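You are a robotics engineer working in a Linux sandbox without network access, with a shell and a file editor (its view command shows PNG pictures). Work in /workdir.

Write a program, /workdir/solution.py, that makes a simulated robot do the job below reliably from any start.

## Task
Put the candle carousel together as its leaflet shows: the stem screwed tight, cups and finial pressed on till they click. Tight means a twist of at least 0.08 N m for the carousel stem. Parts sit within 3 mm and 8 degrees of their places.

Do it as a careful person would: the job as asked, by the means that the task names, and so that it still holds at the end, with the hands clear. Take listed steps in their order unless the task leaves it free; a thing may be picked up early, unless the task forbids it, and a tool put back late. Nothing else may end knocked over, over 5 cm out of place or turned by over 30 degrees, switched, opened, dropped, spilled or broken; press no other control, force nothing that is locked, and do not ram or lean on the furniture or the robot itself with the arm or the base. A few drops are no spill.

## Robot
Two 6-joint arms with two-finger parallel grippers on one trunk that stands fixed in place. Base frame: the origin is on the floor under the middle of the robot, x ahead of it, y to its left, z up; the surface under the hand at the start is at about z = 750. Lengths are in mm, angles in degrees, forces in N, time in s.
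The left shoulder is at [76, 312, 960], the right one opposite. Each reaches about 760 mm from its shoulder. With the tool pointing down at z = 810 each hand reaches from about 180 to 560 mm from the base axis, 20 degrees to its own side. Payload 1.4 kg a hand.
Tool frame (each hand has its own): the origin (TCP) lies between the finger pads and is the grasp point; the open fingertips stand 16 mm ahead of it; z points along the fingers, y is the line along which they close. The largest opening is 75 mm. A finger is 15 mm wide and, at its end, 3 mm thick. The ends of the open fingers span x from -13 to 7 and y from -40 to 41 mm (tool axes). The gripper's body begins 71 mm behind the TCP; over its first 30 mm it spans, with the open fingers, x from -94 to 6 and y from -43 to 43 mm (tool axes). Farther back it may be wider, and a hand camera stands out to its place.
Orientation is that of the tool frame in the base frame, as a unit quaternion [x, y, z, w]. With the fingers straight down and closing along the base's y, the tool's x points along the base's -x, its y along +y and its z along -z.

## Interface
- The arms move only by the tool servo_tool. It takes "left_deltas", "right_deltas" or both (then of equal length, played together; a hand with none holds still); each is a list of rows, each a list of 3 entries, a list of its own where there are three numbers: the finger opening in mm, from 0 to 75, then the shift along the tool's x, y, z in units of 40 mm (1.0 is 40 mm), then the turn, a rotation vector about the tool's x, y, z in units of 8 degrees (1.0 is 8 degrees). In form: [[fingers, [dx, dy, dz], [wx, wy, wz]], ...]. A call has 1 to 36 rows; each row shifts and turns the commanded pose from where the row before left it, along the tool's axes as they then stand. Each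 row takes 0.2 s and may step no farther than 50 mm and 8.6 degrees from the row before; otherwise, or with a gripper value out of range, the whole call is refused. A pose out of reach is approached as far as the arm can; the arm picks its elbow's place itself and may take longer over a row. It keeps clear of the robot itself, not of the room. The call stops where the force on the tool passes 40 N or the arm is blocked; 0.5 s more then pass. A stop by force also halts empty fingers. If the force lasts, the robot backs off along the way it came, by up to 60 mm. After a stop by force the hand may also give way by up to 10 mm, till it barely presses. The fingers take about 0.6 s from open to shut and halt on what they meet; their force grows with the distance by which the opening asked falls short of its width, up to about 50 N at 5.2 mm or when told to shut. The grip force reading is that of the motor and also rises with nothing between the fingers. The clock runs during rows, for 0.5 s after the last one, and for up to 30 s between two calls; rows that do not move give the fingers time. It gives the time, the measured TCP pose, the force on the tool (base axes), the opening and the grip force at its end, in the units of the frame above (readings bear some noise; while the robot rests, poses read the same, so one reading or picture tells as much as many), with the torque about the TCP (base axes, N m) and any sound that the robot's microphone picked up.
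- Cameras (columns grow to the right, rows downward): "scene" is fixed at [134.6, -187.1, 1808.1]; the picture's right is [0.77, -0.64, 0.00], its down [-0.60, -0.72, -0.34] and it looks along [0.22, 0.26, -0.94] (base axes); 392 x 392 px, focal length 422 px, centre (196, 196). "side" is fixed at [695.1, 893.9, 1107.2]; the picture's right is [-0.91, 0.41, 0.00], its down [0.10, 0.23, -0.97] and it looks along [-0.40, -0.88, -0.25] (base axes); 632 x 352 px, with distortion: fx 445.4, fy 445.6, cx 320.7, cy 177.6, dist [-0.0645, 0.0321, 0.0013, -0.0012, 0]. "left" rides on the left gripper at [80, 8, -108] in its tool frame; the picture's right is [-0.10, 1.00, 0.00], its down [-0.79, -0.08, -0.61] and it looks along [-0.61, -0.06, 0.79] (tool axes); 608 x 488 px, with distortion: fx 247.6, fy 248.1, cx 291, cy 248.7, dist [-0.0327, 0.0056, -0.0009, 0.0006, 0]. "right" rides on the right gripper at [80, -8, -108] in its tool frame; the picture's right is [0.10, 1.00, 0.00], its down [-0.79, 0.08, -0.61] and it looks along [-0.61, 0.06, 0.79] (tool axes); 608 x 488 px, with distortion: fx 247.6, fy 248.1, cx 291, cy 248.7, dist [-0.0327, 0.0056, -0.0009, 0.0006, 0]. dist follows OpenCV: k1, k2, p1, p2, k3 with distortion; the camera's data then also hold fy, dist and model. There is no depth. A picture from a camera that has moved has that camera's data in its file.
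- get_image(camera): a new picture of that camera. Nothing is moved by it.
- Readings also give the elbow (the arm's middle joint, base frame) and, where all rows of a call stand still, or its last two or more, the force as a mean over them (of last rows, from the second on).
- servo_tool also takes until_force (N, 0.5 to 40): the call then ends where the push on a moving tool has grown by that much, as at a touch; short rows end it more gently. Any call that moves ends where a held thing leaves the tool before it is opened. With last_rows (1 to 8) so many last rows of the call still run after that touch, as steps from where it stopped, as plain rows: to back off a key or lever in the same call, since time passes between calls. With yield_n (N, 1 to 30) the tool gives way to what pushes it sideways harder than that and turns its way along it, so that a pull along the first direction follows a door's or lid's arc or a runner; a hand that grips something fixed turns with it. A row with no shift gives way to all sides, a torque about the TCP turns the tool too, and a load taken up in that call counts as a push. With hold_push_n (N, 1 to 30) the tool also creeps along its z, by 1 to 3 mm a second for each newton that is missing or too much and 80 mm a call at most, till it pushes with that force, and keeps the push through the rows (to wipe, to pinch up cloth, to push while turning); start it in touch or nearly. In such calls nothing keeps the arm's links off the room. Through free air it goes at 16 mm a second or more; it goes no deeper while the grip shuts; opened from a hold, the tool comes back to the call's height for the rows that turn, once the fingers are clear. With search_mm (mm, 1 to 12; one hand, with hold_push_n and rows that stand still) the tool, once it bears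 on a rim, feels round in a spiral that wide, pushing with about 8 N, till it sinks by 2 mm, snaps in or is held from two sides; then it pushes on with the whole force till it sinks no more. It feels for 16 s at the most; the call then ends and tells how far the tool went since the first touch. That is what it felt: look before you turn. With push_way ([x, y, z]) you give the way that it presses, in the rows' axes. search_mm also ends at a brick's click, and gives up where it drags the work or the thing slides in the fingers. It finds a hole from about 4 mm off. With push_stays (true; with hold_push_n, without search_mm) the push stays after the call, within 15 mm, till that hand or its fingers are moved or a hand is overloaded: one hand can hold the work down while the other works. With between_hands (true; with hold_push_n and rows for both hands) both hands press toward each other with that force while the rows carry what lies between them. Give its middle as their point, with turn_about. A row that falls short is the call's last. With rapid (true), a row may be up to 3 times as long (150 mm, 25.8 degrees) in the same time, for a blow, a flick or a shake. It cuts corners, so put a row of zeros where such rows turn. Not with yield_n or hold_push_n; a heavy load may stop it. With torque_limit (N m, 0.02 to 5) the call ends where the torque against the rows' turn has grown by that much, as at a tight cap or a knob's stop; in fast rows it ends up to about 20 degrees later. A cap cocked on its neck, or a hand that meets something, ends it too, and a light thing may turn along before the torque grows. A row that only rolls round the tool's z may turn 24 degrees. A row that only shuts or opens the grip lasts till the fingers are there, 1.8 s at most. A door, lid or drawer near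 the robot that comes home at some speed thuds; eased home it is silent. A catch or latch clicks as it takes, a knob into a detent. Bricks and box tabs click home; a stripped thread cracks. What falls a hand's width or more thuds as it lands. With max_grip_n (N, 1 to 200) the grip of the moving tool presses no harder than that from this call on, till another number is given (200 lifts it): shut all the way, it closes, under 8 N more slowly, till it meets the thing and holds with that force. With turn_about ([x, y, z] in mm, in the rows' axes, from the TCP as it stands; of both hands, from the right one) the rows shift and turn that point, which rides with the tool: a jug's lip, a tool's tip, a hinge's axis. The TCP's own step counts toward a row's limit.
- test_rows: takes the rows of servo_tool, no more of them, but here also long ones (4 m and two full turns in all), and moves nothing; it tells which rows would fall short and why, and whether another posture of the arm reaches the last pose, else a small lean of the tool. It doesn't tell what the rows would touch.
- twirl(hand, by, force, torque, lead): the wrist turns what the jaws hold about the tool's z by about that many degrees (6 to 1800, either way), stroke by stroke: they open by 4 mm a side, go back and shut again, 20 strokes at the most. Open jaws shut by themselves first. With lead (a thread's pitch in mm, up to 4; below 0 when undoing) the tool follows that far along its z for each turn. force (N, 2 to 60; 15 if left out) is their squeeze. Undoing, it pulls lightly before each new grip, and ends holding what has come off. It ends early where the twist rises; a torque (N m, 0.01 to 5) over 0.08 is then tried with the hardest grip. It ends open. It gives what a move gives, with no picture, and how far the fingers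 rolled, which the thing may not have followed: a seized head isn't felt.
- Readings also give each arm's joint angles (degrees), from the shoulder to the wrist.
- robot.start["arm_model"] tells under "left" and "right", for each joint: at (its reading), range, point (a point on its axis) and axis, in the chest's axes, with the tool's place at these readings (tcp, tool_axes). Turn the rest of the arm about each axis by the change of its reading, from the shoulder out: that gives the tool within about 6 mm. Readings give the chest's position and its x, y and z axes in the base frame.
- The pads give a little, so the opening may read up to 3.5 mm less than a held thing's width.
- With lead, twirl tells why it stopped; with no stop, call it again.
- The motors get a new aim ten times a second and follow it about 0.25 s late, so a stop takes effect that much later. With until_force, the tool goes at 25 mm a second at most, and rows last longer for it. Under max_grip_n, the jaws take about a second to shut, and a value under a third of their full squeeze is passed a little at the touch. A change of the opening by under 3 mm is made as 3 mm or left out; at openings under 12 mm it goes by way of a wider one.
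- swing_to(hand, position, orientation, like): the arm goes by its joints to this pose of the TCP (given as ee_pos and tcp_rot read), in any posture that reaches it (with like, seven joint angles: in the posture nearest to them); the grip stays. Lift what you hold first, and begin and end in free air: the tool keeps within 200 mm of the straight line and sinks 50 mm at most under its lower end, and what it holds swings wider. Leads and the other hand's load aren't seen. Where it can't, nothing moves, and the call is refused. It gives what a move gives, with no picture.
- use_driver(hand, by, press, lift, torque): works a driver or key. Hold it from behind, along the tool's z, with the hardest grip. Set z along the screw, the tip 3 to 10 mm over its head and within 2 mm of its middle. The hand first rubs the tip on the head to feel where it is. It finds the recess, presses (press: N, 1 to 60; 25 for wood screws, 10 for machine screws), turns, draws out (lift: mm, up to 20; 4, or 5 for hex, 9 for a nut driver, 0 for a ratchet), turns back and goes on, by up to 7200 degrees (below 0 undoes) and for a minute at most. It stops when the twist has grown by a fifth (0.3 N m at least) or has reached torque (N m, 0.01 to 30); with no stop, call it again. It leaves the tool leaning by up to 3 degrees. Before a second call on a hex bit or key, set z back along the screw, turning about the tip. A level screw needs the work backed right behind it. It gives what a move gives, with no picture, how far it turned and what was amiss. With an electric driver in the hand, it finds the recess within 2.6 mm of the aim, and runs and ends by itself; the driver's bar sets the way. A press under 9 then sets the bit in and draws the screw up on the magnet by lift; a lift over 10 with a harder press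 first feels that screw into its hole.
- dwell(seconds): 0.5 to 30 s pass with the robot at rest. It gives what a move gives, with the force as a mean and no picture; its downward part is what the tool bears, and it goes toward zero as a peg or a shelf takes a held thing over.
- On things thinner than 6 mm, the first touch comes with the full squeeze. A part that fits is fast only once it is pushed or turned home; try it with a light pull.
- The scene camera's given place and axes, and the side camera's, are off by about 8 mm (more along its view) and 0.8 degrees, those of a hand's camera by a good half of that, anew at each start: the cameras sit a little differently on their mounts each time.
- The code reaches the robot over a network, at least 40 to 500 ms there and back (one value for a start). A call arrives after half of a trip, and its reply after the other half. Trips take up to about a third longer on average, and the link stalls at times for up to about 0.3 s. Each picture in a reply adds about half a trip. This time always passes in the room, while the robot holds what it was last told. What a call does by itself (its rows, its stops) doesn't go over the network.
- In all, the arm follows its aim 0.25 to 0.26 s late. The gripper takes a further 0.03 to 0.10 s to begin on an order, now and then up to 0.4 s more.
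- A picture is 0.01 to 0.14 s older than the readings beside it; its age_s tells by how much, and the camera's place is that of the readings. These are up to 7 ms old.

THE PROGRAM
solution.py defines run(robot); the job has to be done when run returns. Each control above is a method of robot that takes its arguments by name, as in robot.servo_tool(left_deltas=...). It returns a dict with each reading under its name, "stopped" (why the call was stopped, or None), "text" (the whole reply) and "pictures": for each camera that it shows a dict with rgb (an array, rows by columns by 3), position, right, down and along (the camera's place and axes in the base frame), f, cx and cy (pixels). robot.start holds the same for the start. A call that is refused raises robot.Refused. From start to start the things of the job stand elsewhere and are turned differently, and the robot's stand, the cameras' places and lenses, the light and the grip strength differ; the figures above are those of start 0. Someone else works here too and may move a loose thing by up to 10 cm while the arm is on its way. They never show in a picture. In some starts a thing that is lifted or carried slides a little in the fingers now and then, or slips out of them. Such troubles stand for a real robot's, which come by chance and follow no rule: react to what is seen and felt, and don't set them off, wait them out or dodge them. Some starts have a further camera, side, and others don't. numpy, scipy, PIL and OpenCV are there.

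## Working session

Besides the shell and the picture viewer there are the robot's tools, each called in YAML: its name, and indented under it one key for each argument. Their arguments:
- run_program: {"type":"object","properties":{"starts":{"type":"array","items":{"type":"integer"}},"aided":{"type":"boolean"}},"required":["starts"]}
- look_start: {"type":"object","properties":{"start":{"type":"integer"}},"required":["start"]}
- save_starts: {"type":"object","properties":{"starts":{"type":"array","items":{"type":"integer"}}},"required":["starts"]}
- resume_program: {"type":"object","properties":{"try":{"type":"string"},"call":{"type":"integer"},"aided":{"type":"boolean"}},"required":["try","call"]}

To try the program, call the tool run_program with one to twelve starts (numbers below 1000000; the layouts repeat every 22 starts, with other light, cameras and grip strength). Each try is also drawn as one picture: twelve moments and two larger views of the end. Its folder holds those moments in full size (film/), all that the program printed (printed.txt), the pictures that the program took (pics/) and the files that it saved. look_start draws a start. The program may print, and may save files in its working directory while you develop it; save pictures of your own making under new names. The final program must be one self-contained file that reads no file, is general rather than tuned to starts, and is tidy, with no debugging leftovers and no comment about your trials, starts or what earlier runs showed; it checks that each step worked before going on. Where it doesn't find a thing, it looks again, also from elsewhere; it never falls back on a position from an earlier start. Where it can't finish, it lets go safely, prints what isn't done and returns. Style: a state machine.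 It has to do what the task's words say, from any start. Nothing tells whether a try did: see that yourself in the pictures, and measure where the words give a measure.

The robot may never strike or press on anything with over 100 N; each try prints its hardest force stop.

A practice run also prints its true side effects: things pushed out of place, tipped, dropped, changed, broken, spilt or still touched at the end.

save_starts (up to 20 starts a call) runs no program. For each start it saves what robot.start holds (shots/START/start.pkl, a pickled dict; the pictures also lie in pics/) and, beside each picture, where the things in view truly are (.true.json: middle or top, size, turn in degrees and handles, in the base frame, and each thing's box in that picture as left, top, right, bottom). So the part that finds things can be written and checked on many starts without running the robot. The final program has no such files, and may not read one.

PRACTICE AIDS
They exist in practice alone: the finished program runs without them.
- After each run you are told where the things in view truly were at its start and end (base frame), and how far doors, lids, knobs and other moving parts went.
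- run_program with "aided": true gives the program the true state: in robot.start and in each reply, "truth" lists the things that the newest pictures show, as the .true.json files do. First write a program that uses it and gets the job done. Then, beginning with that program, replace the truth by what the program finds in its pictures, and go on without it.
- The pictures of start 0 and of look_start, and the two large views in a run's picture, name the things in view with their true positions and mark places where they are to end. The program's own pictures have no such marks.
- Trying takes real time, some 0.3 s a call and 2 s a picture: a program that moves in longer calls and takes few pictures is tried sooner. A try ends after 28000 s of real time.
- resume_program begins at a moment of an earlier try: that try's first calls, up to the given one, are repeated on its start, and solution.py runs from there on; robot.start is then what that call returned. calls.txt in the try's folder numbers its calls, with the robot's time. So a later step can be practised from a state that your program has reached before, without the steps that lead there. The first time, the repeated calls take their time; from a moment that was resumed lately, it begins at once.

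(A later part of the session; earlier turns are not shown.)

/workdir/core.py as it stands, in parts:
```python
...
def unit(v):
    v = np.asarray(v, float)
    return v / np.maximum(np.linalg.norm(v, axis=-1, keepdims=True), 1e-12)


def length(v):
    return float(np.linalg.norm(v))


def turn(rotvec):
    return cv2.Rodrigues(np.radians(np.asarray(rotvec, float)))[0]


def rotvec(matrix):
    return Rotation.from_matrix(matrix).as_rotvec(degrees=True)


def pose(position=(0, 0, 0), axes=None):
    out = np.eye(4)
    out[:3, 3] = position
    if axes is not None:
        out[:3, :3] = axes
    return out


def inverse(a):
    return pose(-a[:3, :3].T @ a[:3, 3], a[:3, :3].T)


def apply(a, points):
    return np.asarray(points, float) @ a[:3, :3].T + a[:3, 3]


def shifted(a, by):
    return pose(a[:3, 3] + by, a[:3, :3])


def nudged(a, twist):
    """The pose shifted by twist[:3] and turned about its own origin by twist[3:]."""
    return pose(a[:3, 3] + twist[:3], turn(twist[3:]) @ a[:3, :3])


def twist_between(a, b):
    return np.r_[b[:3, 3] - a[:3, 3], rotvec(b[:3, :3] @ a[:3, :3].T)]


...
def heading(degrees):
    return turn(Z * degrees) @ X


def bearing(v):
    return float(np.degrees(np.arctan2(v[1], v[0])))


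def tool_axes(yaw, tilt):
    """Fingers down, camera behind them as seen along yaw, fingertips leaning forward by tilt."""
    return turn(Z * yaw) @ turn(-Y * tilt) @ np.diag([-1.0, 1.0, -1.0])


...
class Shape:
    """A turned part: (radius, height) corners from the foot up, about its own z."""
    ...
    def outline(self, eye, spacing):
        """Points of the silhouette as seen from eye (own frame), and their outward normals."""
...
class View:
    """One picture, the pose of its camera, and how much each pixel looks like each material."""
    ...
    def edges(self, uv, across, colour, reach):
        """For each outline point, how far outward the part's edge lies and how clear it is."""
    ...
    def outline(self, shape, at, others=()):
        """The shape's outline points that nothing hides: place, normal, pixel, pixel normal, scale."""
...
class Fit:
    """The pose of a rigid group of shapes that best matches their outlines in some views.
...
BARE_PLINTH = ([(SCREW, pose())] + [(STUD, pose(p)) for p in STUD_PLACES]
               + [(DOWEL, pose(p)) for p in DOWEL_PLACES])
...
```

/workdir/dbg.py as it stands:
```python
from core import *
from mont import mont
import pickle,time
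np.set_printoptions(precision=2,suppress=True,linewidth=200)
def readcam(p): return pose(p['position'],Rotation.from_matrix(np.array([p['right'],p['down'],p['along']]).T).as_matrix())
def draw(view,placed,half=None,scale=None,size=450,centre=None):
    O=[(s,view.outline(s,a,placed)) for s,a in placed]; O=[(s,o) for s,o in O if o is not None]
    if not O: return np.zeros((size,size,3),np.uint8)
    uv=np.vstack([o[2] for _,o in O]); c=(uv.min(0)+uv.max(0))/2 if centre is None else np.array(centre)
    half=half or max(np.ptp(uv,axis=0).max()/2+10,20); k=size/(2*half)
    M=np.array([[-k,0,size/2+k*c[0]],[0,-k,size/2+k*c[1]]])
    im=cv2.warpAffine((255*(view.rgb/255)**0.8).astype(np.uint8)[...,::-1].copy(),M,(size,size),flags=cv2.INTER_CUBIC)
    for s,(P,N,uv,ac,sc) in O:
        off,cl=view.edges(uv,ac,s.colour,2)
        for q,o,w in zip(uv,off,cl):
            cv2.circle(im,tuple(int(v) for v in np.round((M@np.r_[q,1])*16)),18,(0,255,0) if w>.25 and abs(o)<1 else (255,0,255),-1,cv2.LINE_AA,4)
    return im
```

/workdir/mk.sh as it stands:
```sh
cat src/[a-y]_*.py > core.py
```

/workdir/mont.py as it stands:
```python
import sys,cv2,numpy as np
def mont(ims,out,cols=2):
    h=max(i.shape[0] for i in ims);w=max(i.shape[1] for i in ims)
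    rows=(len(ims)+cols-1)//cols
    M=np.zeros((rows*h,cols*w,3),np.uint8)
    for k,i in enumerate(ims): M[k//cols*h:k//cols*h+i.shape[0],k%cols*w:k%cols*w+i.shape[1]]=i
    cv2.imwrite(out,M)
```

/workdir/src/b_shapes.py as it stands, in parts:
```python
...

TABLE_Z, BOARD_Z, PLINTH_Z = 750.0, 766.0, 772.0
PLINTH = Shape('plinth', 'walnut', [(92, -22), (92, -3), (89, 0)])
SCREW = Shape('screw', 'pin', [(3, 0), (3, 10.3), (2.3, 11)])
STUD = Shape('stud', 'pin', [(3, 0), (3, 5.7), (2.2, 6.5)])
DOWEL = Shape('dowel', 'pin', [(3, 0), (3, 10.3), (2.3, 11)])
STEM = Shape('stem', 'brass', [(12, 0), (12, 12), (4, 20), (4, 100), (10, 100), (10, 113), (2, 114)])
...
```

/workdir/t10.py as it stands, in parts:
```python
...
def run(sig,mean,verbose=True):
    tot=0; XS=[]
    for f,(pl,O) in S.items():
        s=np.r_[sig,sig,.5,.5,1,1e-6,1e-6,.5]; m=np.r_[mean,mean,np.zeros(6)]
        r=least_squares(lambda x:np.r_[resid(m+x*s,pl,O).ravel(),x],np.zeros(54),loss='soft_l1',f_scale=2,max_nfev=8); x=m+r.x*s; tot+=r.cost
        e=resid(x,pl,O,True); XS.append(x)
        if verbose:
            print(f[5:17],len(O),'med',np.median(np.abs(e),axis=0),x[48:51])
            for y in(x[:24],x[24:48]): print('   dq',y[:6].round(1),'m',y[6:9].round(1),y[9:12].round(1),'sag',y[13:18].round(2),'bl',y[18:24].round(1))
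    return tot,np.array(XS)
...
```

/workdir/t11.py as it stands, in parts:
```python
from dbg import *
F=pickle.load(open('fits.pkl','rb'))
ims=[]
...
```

View /workdir/v1.png

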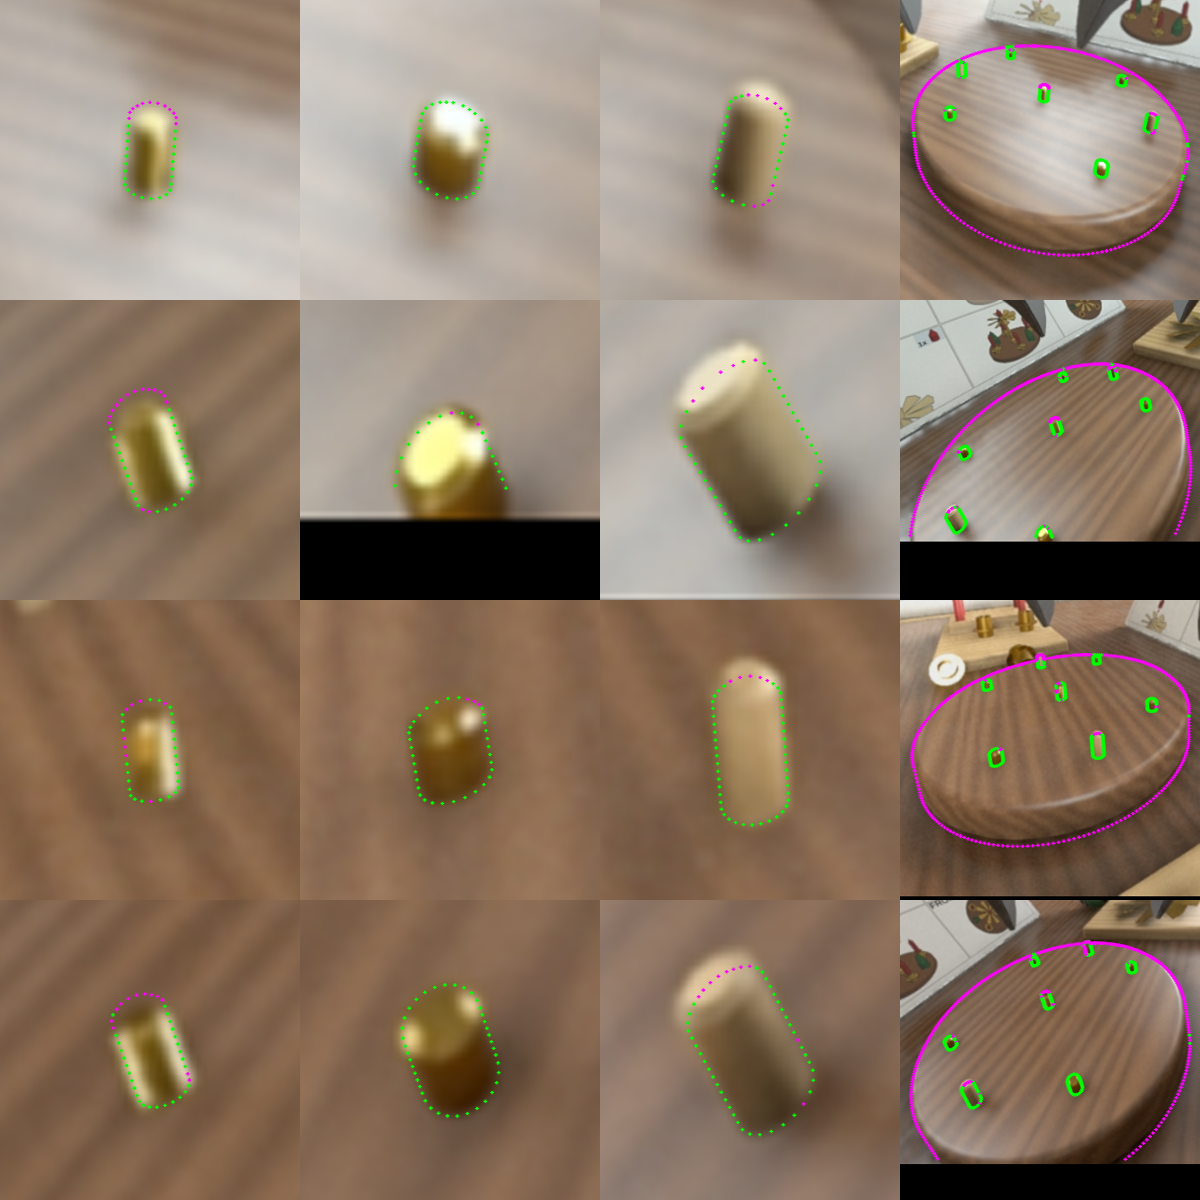

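```bash
cd /workdir && cat > t12.py <<'E'
from dbg import *
F=pickle.load(open('fits.pkl','rb'))
V=[]
for f in F:
    start,data=pickle.load(open(f,'rb'))
    for l in [l for l in F[f] if l['match']>0.7][::4]:
        V.append([View(data[l['i']]['pic'],l['cam']),l['pose']])
print(len(V))
def build(p):
    def pin(r,h,c): return Shape('p','pin',[(r,0),(r,h-c),(r-c,h)])
    sc,st,do=pin(p[0],p[1],.6),pin(p[2],p[3],.6),pin(p[4],p[5],.6)
    return [(sc,pose())]+[(st,pose(68*heading(a))) for a in(45,135,225,315)]+[(do,pose(s*p[6]*Y)) for s in(1,-1)]
p=np.array([3,10,3,6.5,3,13,70.])
for it in range(3):
    M=build(p); H=np.zeros((7,7)); g=np.zeros(7); ms=[]
    for e in V:
        v=e[0]; fit=Fit([v],M,e[1],[30,30,30,10,10,10],reaches=(3,2)); e[1]=fit.pose; ms.append(fit.match)
        A=[];b=[];W=[]
        for k,(s,a) in enumerate(M):
            at=fit.pose@a; o=v.outline(s,at)
            if o is None: continue
            P,N,uv,ac,sc=o; off,cl=v.edges(uv,ac,'pin',2.5)
            Pl=apply(inverse(at),P); Nl=N@at[:3,:3]; rad=unit(Pl*[1,1,0])
            J=np.zeros((len(P),13)); j=0 if k==0 else 2 if k<5 else 4
            J[:,j]=(Nl*rad).sum(1); J[:,j+1]=Nl[:,2]*(Pl[:,2]>s.height-1)
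            if k>=5: J[:,6]=Nl[:,1]*(1 if k==5 else -1)
            J[:,7:10]=N; J[:,10:]=np.radians(np.cross(P-fit.pose[:3,3],N))
            A.append(J*sc[:,None]); b.append(off); W.append(cl/(1+(off/.8)**2))
        A=np.vstack(A);b=np.concatenate(b);W=np.concatenate(W)
        h=A.T@(A*W[:,None]); r=A.T@(W*b); i=np.linalg.inv(h[7:,7:]+1e-3*np.eye(6))
        H+=h[:7,:7]-h[:7,7:]@i@h[7:,:7]; g+=r[:7]-h[:7,7:]@i@r[7:]
    p=p+1.3*np.linalg.solve(H,g); print(p,np.mean(ms))
E
time python t12.py
```

```text
76
[ 3.04  8.93  2.93  6.27  2.88 12.46 70.1 ] 0.8505918039458011
[ 3.05  9.01  2.93  6.29  2.86 12.58 70.11] 0.8663763510746297
[ 3.06  9.    2.92  6.3   2.86 12.58 70.1 ] 0.8658580108944491
real	0m7.940s
user	0m6.833s
sys	0m1.064s
```

```bash
cd /workdir && python - <<'E'
s=open('src/b_shapes.py').read()
s=s.replace("750.0, 766.0, 772.0","750.0, 766.0, 770.0").replace("[(92, -22), (92, -3), (89, 0)]","[(92, -20), (92, -3), (89, 0)]")
s=s.replace("SCREW = Shape('screw', 'pin', [(3, 0), (3, 10.3), (2.3, 11)])","SCREW = Shape('screw', 'pin', [(3.05, 0), (3.05, 8.4), (2.45, 9)])")
s=s.replace("[(3, 0), (3, 5.7), (2.2, 6.5)]","[(2.9, 0), (2.9, 5.7), (2.3, 6.3)]").replace("DOWEL = Shape('dowel', 'pin', [(3, 0), (3, 10.3), (2.3, 11)])","DOWEL = Shape('dowel', 'pin', [(2.85, 0), (2.85, 12), (2.25, 12.6)])")
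open('src/b_shapes.py','w').write(s)
E
sh mk.sh; cat > t9b.py <<'E'
from dbg import *
F=pickle.load(open('fits.pkl','rb'))
for f,L in F.items():
    start,data=pickle.load(open(f,'rb'))
    for l in L:
        v=View(data[l['i']]['pic'],l['cam'])
        fit=Fit([v],BARE_PLINTH,l['pose'],[30,30,30,10,10,10],reaches=(4,3,2,2,1.5))
        l.update(pose=fit.pose,seen=fit.seen,match=fit.match)
pickle.dump(F,open('fits.pkl','wb'))
E
python t9b.py; sed -i 's/,772\]/,770]/; s/,max_nfev=8//' t10.py; time python t10.py
```

```text
009_start10/ 28 med [0.28 0.42 0.25 0.33 0.2  0.17] [-0.95  0.07 -1.17]
   dq [-0.7  0.1 -0.4  0.9  0.2  1.3] m [ 1.4 -1.2 -1. ] [-0.2  0.7  0. ] sag [ 0.02  0.06  0.15 -0.23 -0.  ] bl [-0.2 -0.1 -0.  -0.1 -0.1 -0.1]
   dq [-0.3 -0.4  2.1 -0.2  0.  -1.6] m [-1.6  3.3  1.6] [-0.4 -0.5 -0.1] sag [ 0.09 -0.35  0.45 -0.13  0.  ] bl [-0.1 -0.2 -0.1 -0.  -0.1 -0.1]
009_start12/ 12 med [0.23 0.37 0.53 0.33 0.31 0.11] [ 0.29  0.2  -0.13]
   dq [0. 0. 0. 0. 0. 0.] m [0. 0. 0.] [0. 0. 0.] sag [0. 0. 0. 0. 0.] bl [0. 0. 0. 0. 0. 0.]
   dq [-0.  -1.7  1.3 -1.9 -0.1  3. ] m [-0.6  0.2 -5.2] [-0.1 -1.   0.1] sag [ 0.09  0.05  0.33  0.02 -0.01] bl [-0.3 -0.1 -0.1  0.1 -0.2 -0. ]
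009_start17/ 29 med [0.25 0.28 0.35 0.21 0.29 0.11] [-1.24  0.42 -0.06]
   dq [-1.7  1.3 -1.8  1.5 -2.5  1.1] m [-4.9 -3.2  4.5] [-0.1 -0.3  0.1] sag [-0.01  0.14  0.53 -0.18  0.01] bl [-0.2 -0.1  0.   0.  -0.1 -0.1]
   dq [-0.4 -1.6  0.8 -0.6 -1.2 -1.8] m [2.2 0.8 3.3] [-0.2 -0.2 -0.1] sag [ 0.11  0.03  0.19  0.11 -0.  ] bl [-0.2 -0.1  0.1  0.2 -0.1 -0.1]
009_start18/ 27 med [0.35 0.35 0.37 0.19 0.17 0.08] [-0.56  0.13  0.11]
   dq [-0.3  0.6  0.3  0.7  0.1 -0.2] m [-2.8  5.2 -2.8] [ 0.5 -0.1 -0.2] sag [ 0.   -0.12  0.27  0.18  0.  ] bl [-0.3 -0.1  0.   0.  -0.1 -0.1]
   dq [-0.2 -0.7  0.8 -0.1  0.3  1.3] m [-3.6  4.9  7.2] [-0.3 -0.1 -0.1] sag [ 0.08 -0.1   0.77 -0.17 -0.  ] bl [-0.1 -0.1  0.   0.  -0.1 -0. ]
009_start2/d 26 med [0.37 0.35 0.49 0.22 0.29 0.1 ] [-2.57  1.47 -0.87]
   dq [-0.5  1.6 -0.7  2.8  0.5 -1.5] m [-2.2 -4.4  5. ] [-0.2  0.6  0.2] sag [-0.04 -0.19  1.31 -0.46 -0.  ] bl [-0.1 -0.2 -0.1 -0.1 -0.1 -0.1]
   dq [ 1.  -0.3 -0.2 -0.4  1.1  0.2] m [ 5.7  2.8 -1.1] [-0.2 -0.7 -0.1] sag [0.05 0.07 0.01 0.24 0.01] bl [-0.2 -0.1 -0.  -0.  -0.1 -0.1]
009_start21/ 28 med [0.23 0.23 0.31 0.2  0.33 0.09] [ 0.35 -0.02  0.57]
   dq [ 1.  -0.8 -0.  -1.7  1.5 -2.6] m [ 1.   3.3 -4. ] [ 0.  -0.1 -0. ] sag [ 0.08  0.12 -0.17  0.09 -0.  ] bl [-0.2 -0.1 -0.  -0.  -0.1 -0.2]
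   dq [-0.5 -0.2 -0.8  0.4 -1.4  0.2] m [-2.6 -2.3  5.2] [ 0.2 -0.1  0.1] sag [ 0.03  0.13  0.22  0.18 -0.  ] bl [-0.1 -0.1 -0.  -0.1 -0.  -0.1]
009_start5/d 28 med [0.25 0.4  0.38 0.2  0.15 0.07] [-0.9  -0.62 -0.42]
   dq [ 1.4 -0.5  0.5 -0.7  3.3 -0.4] m [-5.9  2.2  0.1] [ 0.  -0.1 -0.1] sag [ 0.04 -0.04  0.48  0.1   0.01] bl [-0.1 -0.1 -0.1 -0.1 -0.  -0.1]
   dq [ 0.3  0.8 -0.6  1.4  2.4 -1.1] m [ 3.1 -0.9  0.4] [ 0.  -0.1 -0. ] sag [ 0.   -0.07  0.52 -0.28  0.02] bl [-0.2 -0.1 -0.  -0.  -0.1 -0.1]
009_start7/d 28 med [0.27 0.23 0.29 0.23 0.32 0.13] [0.85 1.24 1.36]
   dq [-1.2  0.1  0.1  0.4 -1.6 -0.4] m [-1.5  2.3  3.5] [ 0.1  0.4 -0.1] sag [ 0.01 -0.03  0.67  0.12 -0.03] bl [-0.3 -0.1 -0.   0.  -0.1 -0.1]
   dq [ 0.4 -2.1  1.3 -2.4 -1.  -1.3] m [ 1.7  0.2 -0.1] [ 0.4  0.2 -0.1] sag [ 0.11  0.04 -0.05  0.52 -0.  ] bl [-0.2 -0.1 -0.  -0.  -0.1 -0. ]
007_start0/d 35 med [0.36 0.35 0.24 0.2  0.2  0.09] [10.58  0.89  0.57]
   dq [-0.5 -0.9  0.7 -2.3  0.1  2.1] m [-2.1  0.7  5.4] [-0.1 -0.  -0.1] sag [ 0.07 -0.09  0.26  0.04 -0.02] bl [-0.2 -0.   0.   0.  -0.1 -0.1]
   dq [ 0.7 -2.2  0.6 -2.9  1.   1.5] m [11.6 -4.7 -6.5] [-0.1 -0.6  0.2] sag [ 0.13 -0.02 -0.14  0.59  0.01] bl [-0.2 -0.  -0.  -0.  -0.1 -0. ]
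007_start22/ 38 med [0.2  0.33 0.25 0.15 0.19 0.11] [13.31  1.71  0.5 ]
   dq [-0.8 -0.2 -0.2 -2.2  0.1  1.8] m [ 3.9  1.  -3. ] [-0.1  0.4 -0.1] sag [ 0.03 -0.03  0.53  0.16 -0.01] bl [-0.2  0.   0.  -0.  -0.1 -0.2]
   dq [ 0.7 -1.7  0.5 -3.3  1.2  1.2] m [ 7.3  2.9 -1.2] [-0.5 -0.1 -0.1] sag [ 0.09 -0.   -0.29  0.53  0.01] bl [-0.2 -0.   0.  -0.  -0.1 -0. ]
007_start44/ 33 med [0.21 0.31 0.25 0.18 0.25 0.1 ] [11.38  0.9   0.75]
   dq [-0.4 -0.8  0.3 -2.2 -0.   2.1] m [ 3.7  1.  -9.7] [-0.3 -0.2 -0.1] sag [ 0.05 -0.01  0.34  0.23 -0.01] bl [-0.2 -0.   0.  -0.  -0.2 -0.2]
   dq [ 0.7 -1.6  0.7 -2.9  1.1  1.8] m [2.2 1.9 1.3] [-0.3 -0.7 -0. ] sag [ 0.1  -0.15  0.08  0.17  0.01] bl [-0.2 -0.  -0.  -0.  -0.1 -0.1]
856.9512135645024
[[-0.06 -0.51  0.24 -0.71  0.22  0.31]
 [ 0.72  0.72  0.14 -0.08 -0.12 -0.03]
 [-0.    0.05 -0.03  0.29  0.08  0.  ]
 [-0.19 -0.07 -0.01 -0.01 -0.09 -0.09]]
[[0.74 1.02 0.83 1.63 1.28 1.48]
 [4.07 2.64 4.16 0.24 0.41 0.09]
 [0.   0.05 0.11 0.35 0.26 0.01]
 [0.07 0.05 0.05 0.06 0.04 0.05]]
real	0m24.365s
user	0m39.345s
sys	0m0.179s
```

```bash
cd /workdir && python - <<'E'
import pickle,glob
for f in sorted(glob.glob('runs/00[79]_start*/data.pkl')):
    s,data=pickle.load(open(f,'rb'))
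    P=[(tuple(t['centre']),t['yaw']) for d in [s]+data for t in d.get('truth',[]) if t['name']=='carousel plinth']
    print(f,sorted(set(P),key=P.index))
E
ls runs/009_start2; head -c 1500 runs/009_start2/calls.txt
```

```text
runs/007_start0/data.pkl [((484.0, 50.0, 766.0), -90.0)]
runs/007_start22/data.pkl [((484.0, 50.0, 766.0), -90.0)]
runs/007_start44/data.pkl [((484.0, 50.0, 766.0), -90.0)]
runs/009_start10/data.pkl [((463.0, 49.0, 766.0), 95.0)]
runs/009_start12/data.pkl [((553.0, -59.0, 766.0), -90.0)]
runs/009_start17/data.pkl [((554.0, -48.0, 766.0), -85.0)]
runs/009_start18/data.pkl [((471.0, 95.0, 766.0), 179.0)]
runs/009_start2/data.pkl [((484.0, 50.0, 766.0), -90.0)]
runs/009_start21/data.pkl [((516.0, -51.0, 766.0), -85.0)]
runs/009_start5/data.pkl [((484.0, 100.0, 766.0), -90.0)]
runs/009_start7/data.pkl [((500.0, 94.0, 766.0), -89.0)]
calls.txt
data.pkl
film
film.png
pics
printed.txt
solution.py
1 1.4 s servo_tool
2 3.5 s servo_tool
3 5.3 s servo_tool
4 6.5 s dwell
5 6.7 s get_image
6 8.1 s servo_tool
7 9.4 s dwell
8 9.6 s get_image
9 11.3 s servo_tool
10 13.4 s servo_tool
11 14.7 s dwell
12 15.0 s get_image
13 16.6 s servo_tool
14 17.8 s dwell
15 18.1 s get_image
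16 19.7 s servo_tool
17 20.9 s dwell
18 21.1 s get_image
19 23.1 s servo_tool
20 27.0 s servo_tool
21 28.2 s dwell
22 28.4 s get_image
23 30.1 s servo_tool
24 31.3 s dwell
25 31.5 s get_image
26 33.3 s servo_tool
27 34.5 s dwell
28 34.8 s get_image
29 36.6 s servo_tool
30 37.8 s dwell
31 38.0 s get_image
32 39.2 s servo_tool
33 40.4 s dwell
34 40.7 s get_image
35 42.8 s servo_tool
36 44.0 s dwell
37 44.2 s get_image
38 45.9 s servo_tool
39 47.1 s dwell
40 47.3 s get_image
41 49.0 s servo_tool
42 50.3 s dwell
43 50.5 s get_image
44 52.5 s servo_tool
45 53.8 s dwell
46 54.0 s get_image
47 55.2 s servo_tool
48 56.5 s dwell
49 56.7 s get_image
50 58.2 s servo_tool
51 59.4 s dwell
52 59.6 s get_image
53 61.4 s servo_tool
54 62.7 s dwell
55 62.9 s get_image
56 65.3 s servo_tool
57 67.7 s servo_tool
58 69.4 s servo_tool
59 70.6 s dwell
60 70.8 s get_image
61 72.2 s servo_tool
62 73.4 s dwell
63 73.7 s get_image
64 75.5 s servo_tool
65 77.6 s servo_tool
66 78.8 s dwell
67 79.0 s get_image
68 80.7 s servo_tool
69 81.8 s dwell
70 82.0 s get_image
71 83.7 s servo_tool
72 84.9 s dwell
73 85.1 s get_image
74 87.2 s servo_tool
75 88.8 s servo_tool
76 90.0 s dwell
77 90.3 s get_image
78 91.5 s servo_tool
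79 92.8 s dwell
8
```

```bash
cd /workdir && cat > src/d_arm.py <<'E'
# ---------------------------------------------------------------- the arms

class Chain:
    """The six joints of an arm: a turret, three pitch joints, a wrist yaw and a roll."""

    def __init__(self, model, chest):
        real = [i for i, axis in enumerate(model['axis']) if length(axis) > 0.5]
        self.real = real
        self.rest, self.range = np.array(model['at'])[real], np.array(model['range'])[real]
        self.origins, self.axes = np.array(model['point'])[real] + chest, unit(np.array(model['axis'])[real])
        self.tool = pose(np.array(model['tcp']) + chest, turn(rotvec(np.array(model['tool_axes']).T)))
        square = self.rest + np.array([0, 0, 0, 0, 90 - self.rest[4], 0])
        self.tool, self.origins, self.axes = self.links(square)
        self.rest = square
        self.plane = np.c_[unit(np.cross(self.axes[1], Z)), Z]
        wrist = self.origins[5] + self.axes[5] * ((self.origins[4] - self.origins[5]) @ self.axes[5])
        self.wrist = apply(inverse(self.tool), wrist)
        self.wrist_axes = np.c_[self.axes[1], self.axes[4], np.cross(self.axes[1], self.axes[4])]
        self.bones = np.diff(np.vstack([self.origins[:4], wrist]), axis=0) @ self.plane @ [1, 1j]

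    def links(self, joints):
        """The tool's pose, and a point and the direction of each joint's axis."""
        moved, origins, axes = np.eye(4), [], []
        for origin, axis, angle in zip(self.origins, self.axes, joints - self.rest):
            origins.append(apply(moved, origin))
            axes.append(moved[:3, :3] @ axis)
            about = turn(axis * angle)
            moved = moved @ pose(origin - about @ origin, about)
        return moved @ self.tool, np.array(origins), np.array(axes)

    def forward(self, joints):
        return self.links(joints)[0]

    def solve(self, goal):
        """The joint angles for a pose of the tool, elbow up; None if it is too far."""
        wrist = apply(goal, self.wrist) - self.origins[0]
        turret = (bearing(wrist) - bearing(self.plane[:, 0]) + 180) % 360 - 180
        back = turn(-Z * turret)
        m = self.wrist_axes.T @ back @ goal[:3, :3] @ self.tool[:3, :3].T @ self.wrist_axes
        pitch, yaw = np.arctan2(-m[1, 2], m[2, 2]), np.arcsin(np.clip(m[0, 2], -1, 1))
        roll = np.arctan2(-m[0, 1], m[0, 0]) * np.sign(self.wrist_axes[:, 2] @ self.axes[5])
        shoulder, upper, fore, cuff = self.bones
        span = back @ wrist @ self.plane @ [1, 1j] - shoulder - cuff * np.exp(-1j * pitch)
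        cosine = (abs(span) ** 2 + abs(upper) ** 2 - abs(fore) ** 2) / (2 * abs(span) * abs(upper))
        if abs(cosine) > 1:
            return None
        raised = span / abs(span) * abs(upper) * np.exp(1j * np.arccos(cosine))
        lift, bend = np.angle(upper / raised), np.angle(fore / (span - raised))
        joints = self.rest + np.r_[turret * self.axes[0, 2], np.degrees([lift, bend - lift, pitch - bend, yaw, roll])]
        middle = self.range.mean(axis=1)
        return (joints - middle + 180) % 360 - 180 + middle

    def margin(self, joints):
        """Degrees left before the nearest joint limit or the stretched elbow."""
        if joints is None:
            return -np.inf
        elbow = joints[2] - self.rest[2] + np.degrees(np.angle(self.bones[1] / self.bones[2]))
        return min((joints - self.range[:, 0]).min(), (self.range[:, 1] - joints).min(), (elbow - 14) / 2)


class Errors:
    """How an arm's readings differ from the truth: joint offsets, sag and the camera's mount."""

    MEAN = np.r_[np.zeros(6), 0, 0.12, 0, 0.3, 0.1, 0, np.zeros(6)]
    SPREAD = np.r_[1.0, 1.2, 1.2, 1.6, 1.6, 1.6, 0.01, 0.12, 0.15, 0.3, 0.2, 0.01, 4, 3, 4, 0.35, 0.35, 0.35]
    PLAY = np.array([0.19, 0.05, 0, 0, 0.09, 0.09])
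    HAND_MASS = np.array([-40.0, 0, -120])

    def __init__(self, chain, mount):
        self.chain, self.mount, self.values = chain, mount, self.MEAN.copy()

    def bend(self, joints, values):
        tool, origins, axes = self.chain.links(joints)
        load = (np.cross(apply(tool, self.HAND_MASS) - origins, -Z) * axes).sum(axis=1) / 100
        return values[:6] + values[6:12] * load

    def tool(self, joints, values=None):
        return self.chain.forward(joints + self.bend(joints, self.values if values is None else values))

    def camera(self, joints, values=None):
        return self.tool(joints, values) @ nudged(self.mount, (self.values if values is None else values)[12:])

    def joints(self, tool):
        true = self.chain.solve(tool)
        return None if true is None else true - self.bend(true - self.values[:6], self.values)


def pose_of_camera(picture):
    axes = np.array([picture['right'], picture['down'], picture['along']]).T
    return pose(picture['position'], turn(rotvec(axes)))


class Arm:
    """Moves one hand in true coordinates, and makes up for the friction of its joints."""

    FRICTION = np.array([0.5, 1.3, 1.1, 1.0, 0.9, 0.8])

    def __init__(self, robot, side):
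        self.robot, self.side = robot, side
        self.chain = Chain(robot.start['arm_model'][side], np.array(robot.start['chest position']))
        self.joints = self.links = np.array(robot.start[side + '_joint angles'])[self.chain.real]
        self.friction, self.droop, self.opening = self.FRICTION.copy(), np.zeros(6), 75.0
        self.read(robot.start)
        self.command = self.measured
        self.errors = Errors(self.chain, inverse(self.measured) @ pose_of_camera(robot.start['pictures'][side]))

    def read(self, reply):
        self.reply, self.width = reply, reply[self.side + '_width']
        self.measured = pose(reply[self.side + '_ee_pos'], Rotation.from_quat(reply[self.side + '_tcp_rot']).as_matrix())
        self.joints = np.array(reply[self.side + '_joint angles'])[self.chain.real]
        self.links = np.clip(self.links, self.joints - Errors.PLAY, self.joints + Errors.PLAY)
        if 'commanded pose is now the measured' in reply['text']:
            self.command = self.measured
        return reply

    @property
    def tool(self):
        return self.errors.tool(self.links)

    @property
    def camera(self):
        return self.errors.camera(self.links)

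    def send(self, poses, **options):
        """Leads the commanded pose through these poses, one row each."""
        for first in range(0, len(poses), 36):
            rows = []
            for goal in poses[first:first + 36]:
                step = inverse(self.command) @ goal
                rows.append([self.opening, list(step[:3, 3] / 40), list(rotvec(step[:3, :3]) / 8)])
                self.command = goal
            if self.read(self.robot.servo_tool(**{self.side + '_deltas': rows}, **options))['stopped']:
                break
        return self.reply

    def steer(self, waypoints, stride=30, pause=1, **options):
        """Leads the command through waypoints given as joint angles."""
        poses, last = [], self.chain.solve(self.command)
        last = self.joints if last is None else last
        for joints in waypoints:
            change = twist_between(self.chain.forward(last), self.chain.forward(joints))
            count = int(max(length(change[:3]) / stride, np.abs(joints - last).sum() / 7, 1) + 0.999)
            poses += [self.chain.forward(last + (joints - last) * (i + 1) / count) for i in range(count)]
            last = joints
        return self.send(poses + poses[-1:] * pause, **options)
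E
cat > mk.sh <<'E'
cat src/[a-y]_*.py > core.py
if [ -n "$1" ]; then cat core.py $1 > solution.py; fi
E
sh mk.sh; python - <<'E'
from dbg import *
s,data=pickle.load(open('runs/009_start2/data.pkl','rb'))
class R: start=s
for h in('left','right'):
    a=Arm(R,h); E=[];G=[]
    for d in data:
        a.read(d['r']); E.append(twist_between(a.measured,a.chain.forward(a.joints))); G.append(a.chain.solve(a.measured)-a.joints)
    print(np.mean(E,0),np.std(E,0),'\n',np.mean(G,0),np.std(G,0), a.chain.bones,a.chain.wrist,a.chain.margin(a.joints)); print(a.errors.mount)
t=time.time()
for i in range(1000): a.errors.joints(a.measured)
print(time.time()-t)
E
```

```text
[ 0.08  0.2   0.06  0.01  0.   -0.01] [0.2  0.25 0.23 0.06 0.06 0.06] 
 [ 0.03 -0.02  0.03 -0.02 -0.    0.05] [0.04 0.07 0.09 0.08 0.07 0.06] [ 19.96 +40.9j   26.52+262.7j  250.09 +32.8j   -0.15 -74.04j] [ -43.96   -0.03 -166.22] 20.900000000000006
[[  -0.1    -0.79   -0.61   80.16]
 [   1.     -0.08   -0.06    7.94]
 [  -0.     -0.61    0.79 -108.11]
 [   0.      0.      0.      1.  ]]
[-0.02  0.17  0.05 -0.01 -0.03  0.03] [0.25 0.19 0.25 0.05 0.07 0.06] 
 [-0.03  0.02 -0.    0.01 -0.    0.  ] [0.05 0.06 0.06 0.07 0.06 0.07] [ 20.02 +40.9j   67.07+255.3j  252.21  -4.9j   -0.04 -74.09j] [ -43.93   -0.02 -166.23] 20.411999623076632
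[[   0.1    -0.79   -0.61   79.37]
 [   1.      0.07    0.06   -8.44]
 [  -0.     -0.61    0.79 -107.26]
 [   0.      0.      0.      1.  ]]
0.19575214385986328
```

```bash
cd /workdir && python - <<'E'
s=open('src/d_arm.py').read()
s=s.replace("""        self.joints = np.array(reply[self.side + '_joint angles'])[self.chain.real]
        self.links =""","""        self.joints = np.array(reply[self.side + '_joint angles'])[self.chain.real]
        finer = self.chain.solve(self.measured)
        if finer is not None and np.abs(finer - self.joints).max() < 0.35:
            self.joints = finer
        self.links =""")
open('src/d_arm.py','w').write(s)
E
cat > x1.py <<'E'
import pickle
def run(robot):
    rng=np.random.default_rng(1); log=[]
    for side,sg in(('left',1),('right',-1)):
        a=Arm(robot,side)
        for p,yaw,tilt in(([480,sg*100,880],-sg*30,20),([420,sg*250,880],sg*40,0)):
            base=pose(p,tool_axes(yaw,tilt)); q0=a.chain.solve(base)
            a.steer([a.chain.solve(shifted(base,[0,0,80])),q0],pause=3)
            for k in range(14):
                goal=q0+rng.normal(size=6)*0.5
                for it in range(3):
                    q=a.joints.copy(); need=goal-q; way=np.sign(need)*(np.abs(need)>0.08)
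                    cmd=np.where(way!=0,goal+way*a.friction,q)+a.droop
                    c0=a.chain.solve(a.command)
                    a.send([a.chain.forward((c0+cmd)/2)]+[a.chain.forward(cmd)]*3)
                    q1=a.joints.copy(); a.read(robot.dwell(seconds=1.0)) if it==2 else None
                    log.append((side,p[0],k,it,goal,q,cmd,q1,a.joints.copy()))
            a.steer([a.chain.solve(shifted(base,[0,0,100]))])
        print(robot.test_rows(**{side+'_deltas':[[75,[0,0,1],[0,0,0]]]}))
        g=shifted(a.measured,[0,0,10])
        r=robot.swing_to(hand=side,position=list(g[:3,3]),orientation=list(Rotation.from_matrix(g[:3,:3]).as_quat())); a.read(r)
        print(r['text'][:300]); print('swing err',twist_between(g,a.measured).round(1))
        a.command=g
        for amp in(2,-2,1.6,-1.6,1.3,-1.3,1,-1,.7,-.7,.4,-.4,0): pass
        qg=a.chain.solve(g); a.send([a.chain.forward(qg+amp*a.FRICTION) for amp in(2,-2,1.7,-1.7,1.4,-1.4,1.2,-1.2,1,-1,.8,-.8,0)]); print('after dither',twist_between(g,a.measured).round(1))
        a.steer([a.chain.solve(pose([260,sg*400,970],tool_axes(0,0)))])
    pickle.dump(log,open('log.pkl','wb'))
E
sh mk.sh x1.py
```

```text
(no output)
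```

run_program:
  starts: [2,17]
  aided: true

```text
start 2: the program crashed; ended at 197 s after 119 calls; force stops 0; side effects: none; picture: runs/010_start2/film.png
truly, at the start (base frame, mm): carousel plinth middle [484.0, 50.0, 766.0], turned -90.0 degrees; carousel candle middle [422.0, 325.0, 798.0], turned 90.0 degrees; carousel candle middle [512.0, 325.0, 798.0], turned 90.0 degrees; carousel candle middle [422.0, 375.0, 798.0], turned 90.0 degrees; carousel candle middle [512.0, 375.0, 798.0], turned 90.0 degrees; wooden fir tree middle [507.0, -275.0, 795.0], turned -90.0 degrees; wooden fir tree middle [427.0, -225.0, 795.0], turned -90.0 degrees; vane wheel middle [467.0, -145.0, 776.0], turned -90.0 degrees; candle cup middle [429.0, 161.0, 765.0], turned 57.0 degrees; candle cup middle [492.0, 191.0, 780.0], turned 171.0 degrees; candle cup middle [427.0, 270.0, 780.0], turned 90.0 degrees; candle cup middle [507.0, 270.0, 780.0], turned 90.0 degrees; carousel stem middle [427.0, -275.0, 836.0], turned -90.0 degrees; finial middle [371.0, -253.0, 758.0], turned 169.0 degrees; trimmings board middle [467.0, -195.0, 762.0], turned -180.0 degrees; candle board middle [467.0, 295.0, 767.0], turned 0.0 degrees
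truly, at the end (base frame, mm): carousel plinth middle [484.0, 50.0, 766.0], turned -90.0 degrees; carousel candle middle [422.0, 325.0, 798.0], turned 90.0 degrees; carousel candle middle [512.0, 325.0, 798.0], turned 90.0 degrees; carousel candle middle [422.0, 375.0, 798.0], turned 90.0 degrees; carousel candle middle [512.0, 375.0, 798.0], turned 90.0 degrees; wooden fir tree middle [507.0, -275.0, 795.0], turned -90.0 degrees; wooden fir tree middle [427.0, -225.0, 795.0], turned -90.0 degrees; vane wheel middle [467.0, -145.0, 776.0], turned -90.0 degrees; candle cup middle [429.0, 161.0, 765.0], turned 57.0 degrees; candle cup middle [492.0, 191.0, 780.0], turned 171.0 degrees; candle cup middle [427.0, 270.0, 780.0], turned 90.0 degrees; candle cup middle [507.0, 270.0, 780.0], turned 90.0 degrees; carousel stem middle [427.0, -275.0, 836.0], turned -90.0 degrees; finial middle [371.0, -253.0, 758.0], turned 169.0 degrees; candle board middle [467.0, 295.0, 767.0], turned 0.0 degrees; trimmings board middle [467.0, -195.0, 762.0], turned -180.0 degrees
 32.0, 28.0], 'yaw': 57.0, 'tilt': 56, 'foot_top_z': [740.0, 790.0]}, {'name': 'candle cup', 'centre': [492.0, 191.0, 780.0], 'size': [32.0, 32.0, 28.0], 'yaw': 171.0, 'tilt': 0, 'foot_top_z': [766.0, 794.0]}, {'name': 'candle cup', 'centre': [427.0, 270.0, 780.0], 'size': [32.0, 32.0, 28.0], 'yaw': 90.0, 'tilt': 0, 'foot_top_z': [766.0, 794.0]}, {'name': 'candle cup', 'centre': [507.0, 270.0, 780.0], 'size': [32.0, 32.0, 28.0], 'yaw': 90.0, 'tilt': 0, 'foot_top_z': [766.0, 794.0]}, {'name': 'carousel stem', 'centre': [427.0, -275.0, 836.0], 'size': [24.0, 24.0, 141.0], 'yaw': -90.0, 'tilt': 0, 'foot_top_z': [766.0, 907.0]}, {'name': 'finial', 'centre': [371.0, -253.0, 758.0], 'size': [16.0, 16.0, 30.0], 'yaw':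 169.0, 'tilt': 90, 'foot_top_z': [747.0, 769.0]}, {'name': 'candle board', 'centre': [467.0, 295.0, 767.0], 'size': [150.0, 220.0, 34.0], 'yaw': 0.0, 'tilt': 0, 'foot_top_z': [750.0, 784.0]}, {'name': 'trimmings board', 'centre': [467.0, -195.0, 762.0], 'size': [150.0, 220.0, 24.0], 'yaw': -180.0, 'tilt': 0, 'foot_top_z': [750.0, 774.0]}], 'pictures': {}}
t: 196.5
left_ee_pos: [418.8, 253.5, 970.8]
left_tcp_rot: [-0.345, 0.938, 0.013, -0.013]
left_wrist_force: [-3.5, 0.5, -0.8]
left_ft_torque: [0.04, -0.03, -0.01]
left_width: 74.9
left_gripper_force: 0.0
left_joint angles: [3.0, 29.4, 0.0, 69.8, 82.8, 90.8, 43.4]
left_elbow: [209.0, 292.1, 1190.0]
ri
swing err [ 0.6  0.6 -3.6  0.1 -0.2  0.1]
Traceback (most recent call last):
  File "solution.py", line 520, in run
    qg=a.chain.solve(g); a.send([a.chain.forward(qg+amp*a.FRICTION) for amp in(2,-2,1.7,-1.7,1.4,-1.4,1.2,-1.2,1,-1,.8,-.8,0)]); print('after dither',twist_between(g,a.measured).round(1))
                         ~~~~~~^^^^^^^^^^^^^^^^^^^^^^^^^^^^^^^^^^^^^^^^^^^^^^^^^^^^^^^^^^^^^^^^^^^^^^^^^^^^^^^^^^^^^^^^^^^^^^^^
  File "solution.py", line 482, in send
    if self.read(self.robot.servo_tool(**{self.side + '_deltas': rows}, **options))['stopped']:
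                 ~~~~~~~~~~~~~~~~~~~~~^^^^^^^^^^^^^^^^^^^^^^^^^^^^^^^^^^^^^^^^^^^^
Refused: row 2 steps farther than a row can; nothing moved

start 17: the program crashed; ended at 182 s after 119 calls; force stops 0; side effects: none; picture: runs/010_start17/film.png
truly, at the start (base frame, mm): carousel plinth middle [554.0, -48.0, 766.0], turned -85.0 degrees; carousel candle middle [472.0, 225.0, 798.0], turned 90.0 degrees; carousel candle middle [562.0, 225.0, 798.0], turned 90.0 degrees; carousel candle middle [472.0, 275.0, 798.0], turned 90.0 degrees; carousel candle middle [562.0, 275.0, 798.0], turned 90.0 degrees; wooden fir tree middle [568.0, -370.0, 795.0], turned -60.0 degrees; wooden fir tree middle [477.0, -325.0, 795.0], turned -90.0 degrees; vane wheel middle [517.0, -245.0, 776.0], turned -90.0 degrees; candle cup middle [491.0, 172.0, 780.0], turned 77.0 degrees; candle cup middle [557.0, 110.0, 780.0], turned 90.0 degrees; candle cup middle [416.0, 155.0, 764.0], turned -155.0 degrees; candle cup middle [556.0, 180.0, 780.0], turned 136.0 degrees; carousel stem middle [477.0, -375.0, 836.0], turned -90.0 degrees; finial middle [516.0, -339.0, 774.0], turned -94.0 degrees; trimmings board middle [517.0, -295.0, 762.0], turned -180.0 degrees; blue gym shorts middle [420.0, 648.0, 785.0], its own corners (two of the hem, then the upper outer ends) [[451.0, 691.0, 755.0], [353.0, 671.0, 755.0], [354.0, 709.0, 774.0], [430.0, 758.0, 756.0]], the middle of its top edge [334.0, 646.0, 807.0], 21% lying open
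truly, at the end (base frame, mm): carousel plinth middle [554.0, -48.0, 766.0], turned -85.0 degrees; carousel candle middle [472.0, 225.0, 798.0], turned 90.0 degrees; carousel candle middle [562.0, 225.0, 798.0], turned 90.0 degrees; carousel candle middle [472.0, 275.0, 798.0], turned 90.0 degrees; carousel candle middle [562.0, 275.0, 798.0], turned 90.0 degrees; wooden fir tree middle [568.0, -370.0, 795.0], turned -60.0 degrees; wooden fir tree middle [477.0, -325.0, 795.0], turned -90.0 degrees; vane wheel middle [517.0, -245.0, 776.0], turned -90.0 degrees; candle cup middle [491.0, 172.0, 780.0], turned 77.0 degrees; candle cup middle [557.0, 110.0, 780.0], turned 90.0 degrees; candle cup middle [416.0, 155.0, 764.0], turned -155.0 degrees; candle cup middle [556.0, 180.0, 780.0], turned 136.0 degrees; carousel stem middle [477.0, -375.0, 836.0], turned -90.0 degrees; finial middle [516.0, -339.0, 774.0], turned -94.0 degrees; candle board middle [517.0, 195.0, 767.0], turned 0.0 degrees; trimmings board middle [517.0, -295.0, 762.0], turned -180.0 degrees
.0, 28.0], 'yaw': 77.0, 'tilt': 0, 'foot_top_z': [766.0, 794.0]}, {'name': 'candle cup', 'centre': [557.0, 110.0, 780.0], 'size': [32.0, 32.0, 28.0], 'yaw': 90.0, 'tilt': 0, 'foot_top_z': [766.0, 794.0]}, {'name': 'candle cup', 'centre': [416.0, 155.0, 764.0], 'size': [32.0, 32.0, 28.0], 'yaw': -155.0, 'tilt': 112, 'foot_top_z': [742.0, 786.0]}, {'name': 'candle cup', 'centre': [556.0, 180.0, 780.0], 'size': [32.0, 32.0, 28.0], 'yaw': 136.0, 'tilt': 0, 'foot_top_z': [766.0, 794.0]}, {'name': 'carousel stem', 'centre': [477.0, -375.0, 836.0], 'size': [24.0, 24.0, 141.0], 'yaw': -90.0, 'tilt': 0, 'foot_top_z': [766.0, 907.0]}, {'name': 'finial', 'centre': [516.0, -339.0, 774.0], 'size': [16.0, 16.0, 30.0], 'yaw':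 -94.0, 'tilt': 90, 'foot_top_z': [766.0, 782.0]}, {'name': 'candle board', 'centre': [517.0, 195.0, 767.0], 'size': [150.0, 220.0, 34.0], 'yaw': 0.0, 'tilt': 0, 'foot_top_z': [750.0, 784.0]}, {'name': 'trimmings board', 'centre': [517.0, -295.0, 762.0], 'size': [150.0, 220.0, 24.0], 'yaw': -180.0, 'tilt': 0, 'foot_top_z': [750.0, 774.0]}], 'pictures': {}}
t: 181.6
left_ee_pos: [418.5, 254.1, 971.7]
left_tcp_rot: [-0.344, 0.939, 0.016, -0.013]
left_wrist_force: [-3.0, 0.1, -0.6]
left_ft_torque: [0.02, 0.0, 0.01]
left_width: 75.0
left_gripper_force: 0.1
left_joint angles: [3.0, 29.4, 0.0, 69.6, 83.1, 91.1, 43.3]
left_elbow: [209.1, 292.1, 1189.9]
right
swing err [-0.9  1.  -3.9  0.1 -0.1 -0. ]
Traceback (most recent call last):
  File "solution.py", line 520, in run
    qg=a.chain.solve(g); a.send([a.chain.forward(qg+amp*a.FRICTION) for amp in(2,-2,1.7,-1.7,1.4,-1.4,1.2,-1.2,1,-1,.8,-.8,0)]); print('after dither',twist_between(g,a.measured).round(1))
                         ~~~~~~^^^^^^^^^^^^^^^^^^^^^^^^^^^^^^^^^^^^^^^^^^^^^^^^^^^^^^^^^^^^^^^^^^^^^^^^^^^^^^^^^^^^^^^^^^^^^^^^
  File "solution.py", line 482, in send
    if self.read(self.robot.servo_tool(**{self.side + '_deltas': rows}, **options))['stopped']:
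                 ~~~~~~~~~~~~~~~~~~~~~^^^^^^^^^^^^^^^^^^^^^^^^^^^^^^^^^^^^^^^^^^^^
Refused: row 2 steps farther than a row can; nothing moved
```

```bash
cd /workdir && grep -o "^{'stopped[^}]*'truth" runs/010_start2/printed.txt | head -c 1200; echo; cat > harness.py <<'E'
import pickle,traceback,sys,time
np.set_printoptions(precision=2,suppress=True,linewidth=220)
LOG=[]
class Spy:
    def __init__(s,robot): s.r=robot; s.start=robot.start; s.Refused=robot.Refused; s.n=0; s.truth=robot.start.get('truth')
    def __getattr__(s,name):
        f=getattr(s.r,name)
        def call(**kw):
            r=f(**kw); s.n+=1
            if r.get('truth'): s.truth=r['truth']
            CALLS.append((s.n,name,kw,r)); return r
        return call
CALLS=[]
def head(r): return ' | '.join(l for l in r['text'].split('\n') if not l.startswith(('left_','right_','chest','t:')))
def run(robot):
    out=sys.stdout; sys.stdout=open('out.txt','w',buffering=1)
    try: experiment(Spy(robot))
    except Exception: traceback.print_exc(file=sys.stdout); print('CRASH',file=out)
    finally:
        pickle.dump(LOG,open('log.pkl','wb')); pickle.dump((robot.start,CALLS),open('calls.pkl','wb')); sys.stdout=out
E
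cat > mk.sh <<'E'
cat src/[a-y]_*.py > core.py
if [ -n "$1" ]; then cat core.py harness.py $@ > solution.py; fi
E
python - <<'E'
s=open('x1.py').read()
s=s.replace("import pickle\ndef run(robot):","def experiment(robot):").replace("log=[]","log=LOG").replace("    pickle.dump(log,open('log.pkl','wb'))\n","")
s=s.replace("print(robot.test_rows(**{side+'_deltas':[[75,[0,0,1],[0,0,0]]]}))","r=robot.test_rows(**{side+'_deltas':[[75,[0,0,1],[0,0,0]]]}); print(r['text'][:400],list(r)); r=robot.test_rows(**{side+'_deltas':[[75,[0,0,15],[0,0,0]]]}); print(r['text'][:600],a.command)")
s=s.replace("print(r['text'][:300])","print(head(r))").replace("(2,-2,1.7,-1.7,1.4,-1.4,1.2,-1.2,1,-1,.8,-.8,0)])","(1.1,-1.1,1.1,-1.1,1,-1,.9,-.9,.8,-.8,0)])").replace("shifted(a.measured,[0,0,10])","shifted(a.measured,[-30,20,10])")
open('x1.py','w').write(s)
E
sh mk.sh x1.py
```

```text
{'stopped': None, 'text': 'every row is in reach', 'every row is in reach': '', 'truth
```

run_program:
  starts: [3]

```text
start 3: the program ran to its end; ended at 470 s after 242 calls; force stops 0; side effects: none; picture: runs/011_start3/film.png
truly, at the start (base frame, mm): carousel plinth middle [515.0, 104.0, 766.0], turned -95.0 degrees; carousel candle middle [422.0, 375.0, 798.0], turned 90.0 degrees; carousel candle middle [512.0, 375.0, 798.0], turned 90.0 degrees; carousel candle middle [422.0, 425.0, 798.0], turned 90.0 degrees; carousel candle middle [512.0, 425.0, 798.0], turned 90.0 degrees; wooden fir tree middle [507.0, -225.0, 795.0], turned -90.0 degrees; wooden fir tree middle [427.0, -175.0, 795.0], turned -90.0 degrees; vane wheel middle [467.0, -95.0, 776.0], turned -90.0 degrees; candle cup middle [394.0, 264.0, 780.0], turned 86.0 degrees; candle cup middle [507.0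, 260.0, 780.0], turned 90.0 degrees; candle cup middle [427.0, 320.0, 780.0], turned 90.0 degrees; candle cup middle [481.0, 314.0, 780.0], turned -121.0 degrees; carousel stem middle [427.0, -225.0, 836.0], turned -90.0 degrees; finial middle [507.0, -175.0, 781.0], turned -90.0 degrees; candle board middle [467.0, 345.0, 767.0], turned 0.0 degrees; trimmings board middle [467.0, -145.0, 762.0], turned -180.0 degrees
truly, at the end (base frame, mm): carousel plinth middle [515.0, 104.0, 766.0], turned -95.0 degrees; carousel candle middle [422.0, 375.0, 798.0], turned 90.0 degrees; carousel candle middle [512.0, 375.0, 798.0], turned 90.0 degrees; carousel candle middle [422.0, 425.0, 798.0], turned 90.0 degrees; carousel candle middle [512.0, 425.0, 798.0], turned 90.0 degrees; wooden fir tree middle [506.0, -226.0, 795.0], turned -90.0 degrees; wooden fir tree middle [427.0, -176.0, 795.0], turned -90.0 degrees; vane wheel middle [467.0, -96.0, 776.0], turned -90.0 degrees; candle cup middle [394.0, 264.0, 780.0], turned 86.0 degrees; candle cup middle [507.0, 260.0, 780.0], turned 90.0 degrees; candle cup middle [427.0, 320.0, 780.0], turned 90.0 degrees; candle cup middle [481.0, 314.0, 780.0], turned -121.0 degrees; carousel stem middle [426.0, -226.0, 836.0], turned -96.0 degrees; finial middle [507.0, -176.0, 781.0], turned -90.0 degrees; candle board middle [467.0, 345.0, 767.0], turned 0.0 degrees; trimmings board middle [467.0, -146.0, 762.0], turned 180.0 degrees
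```

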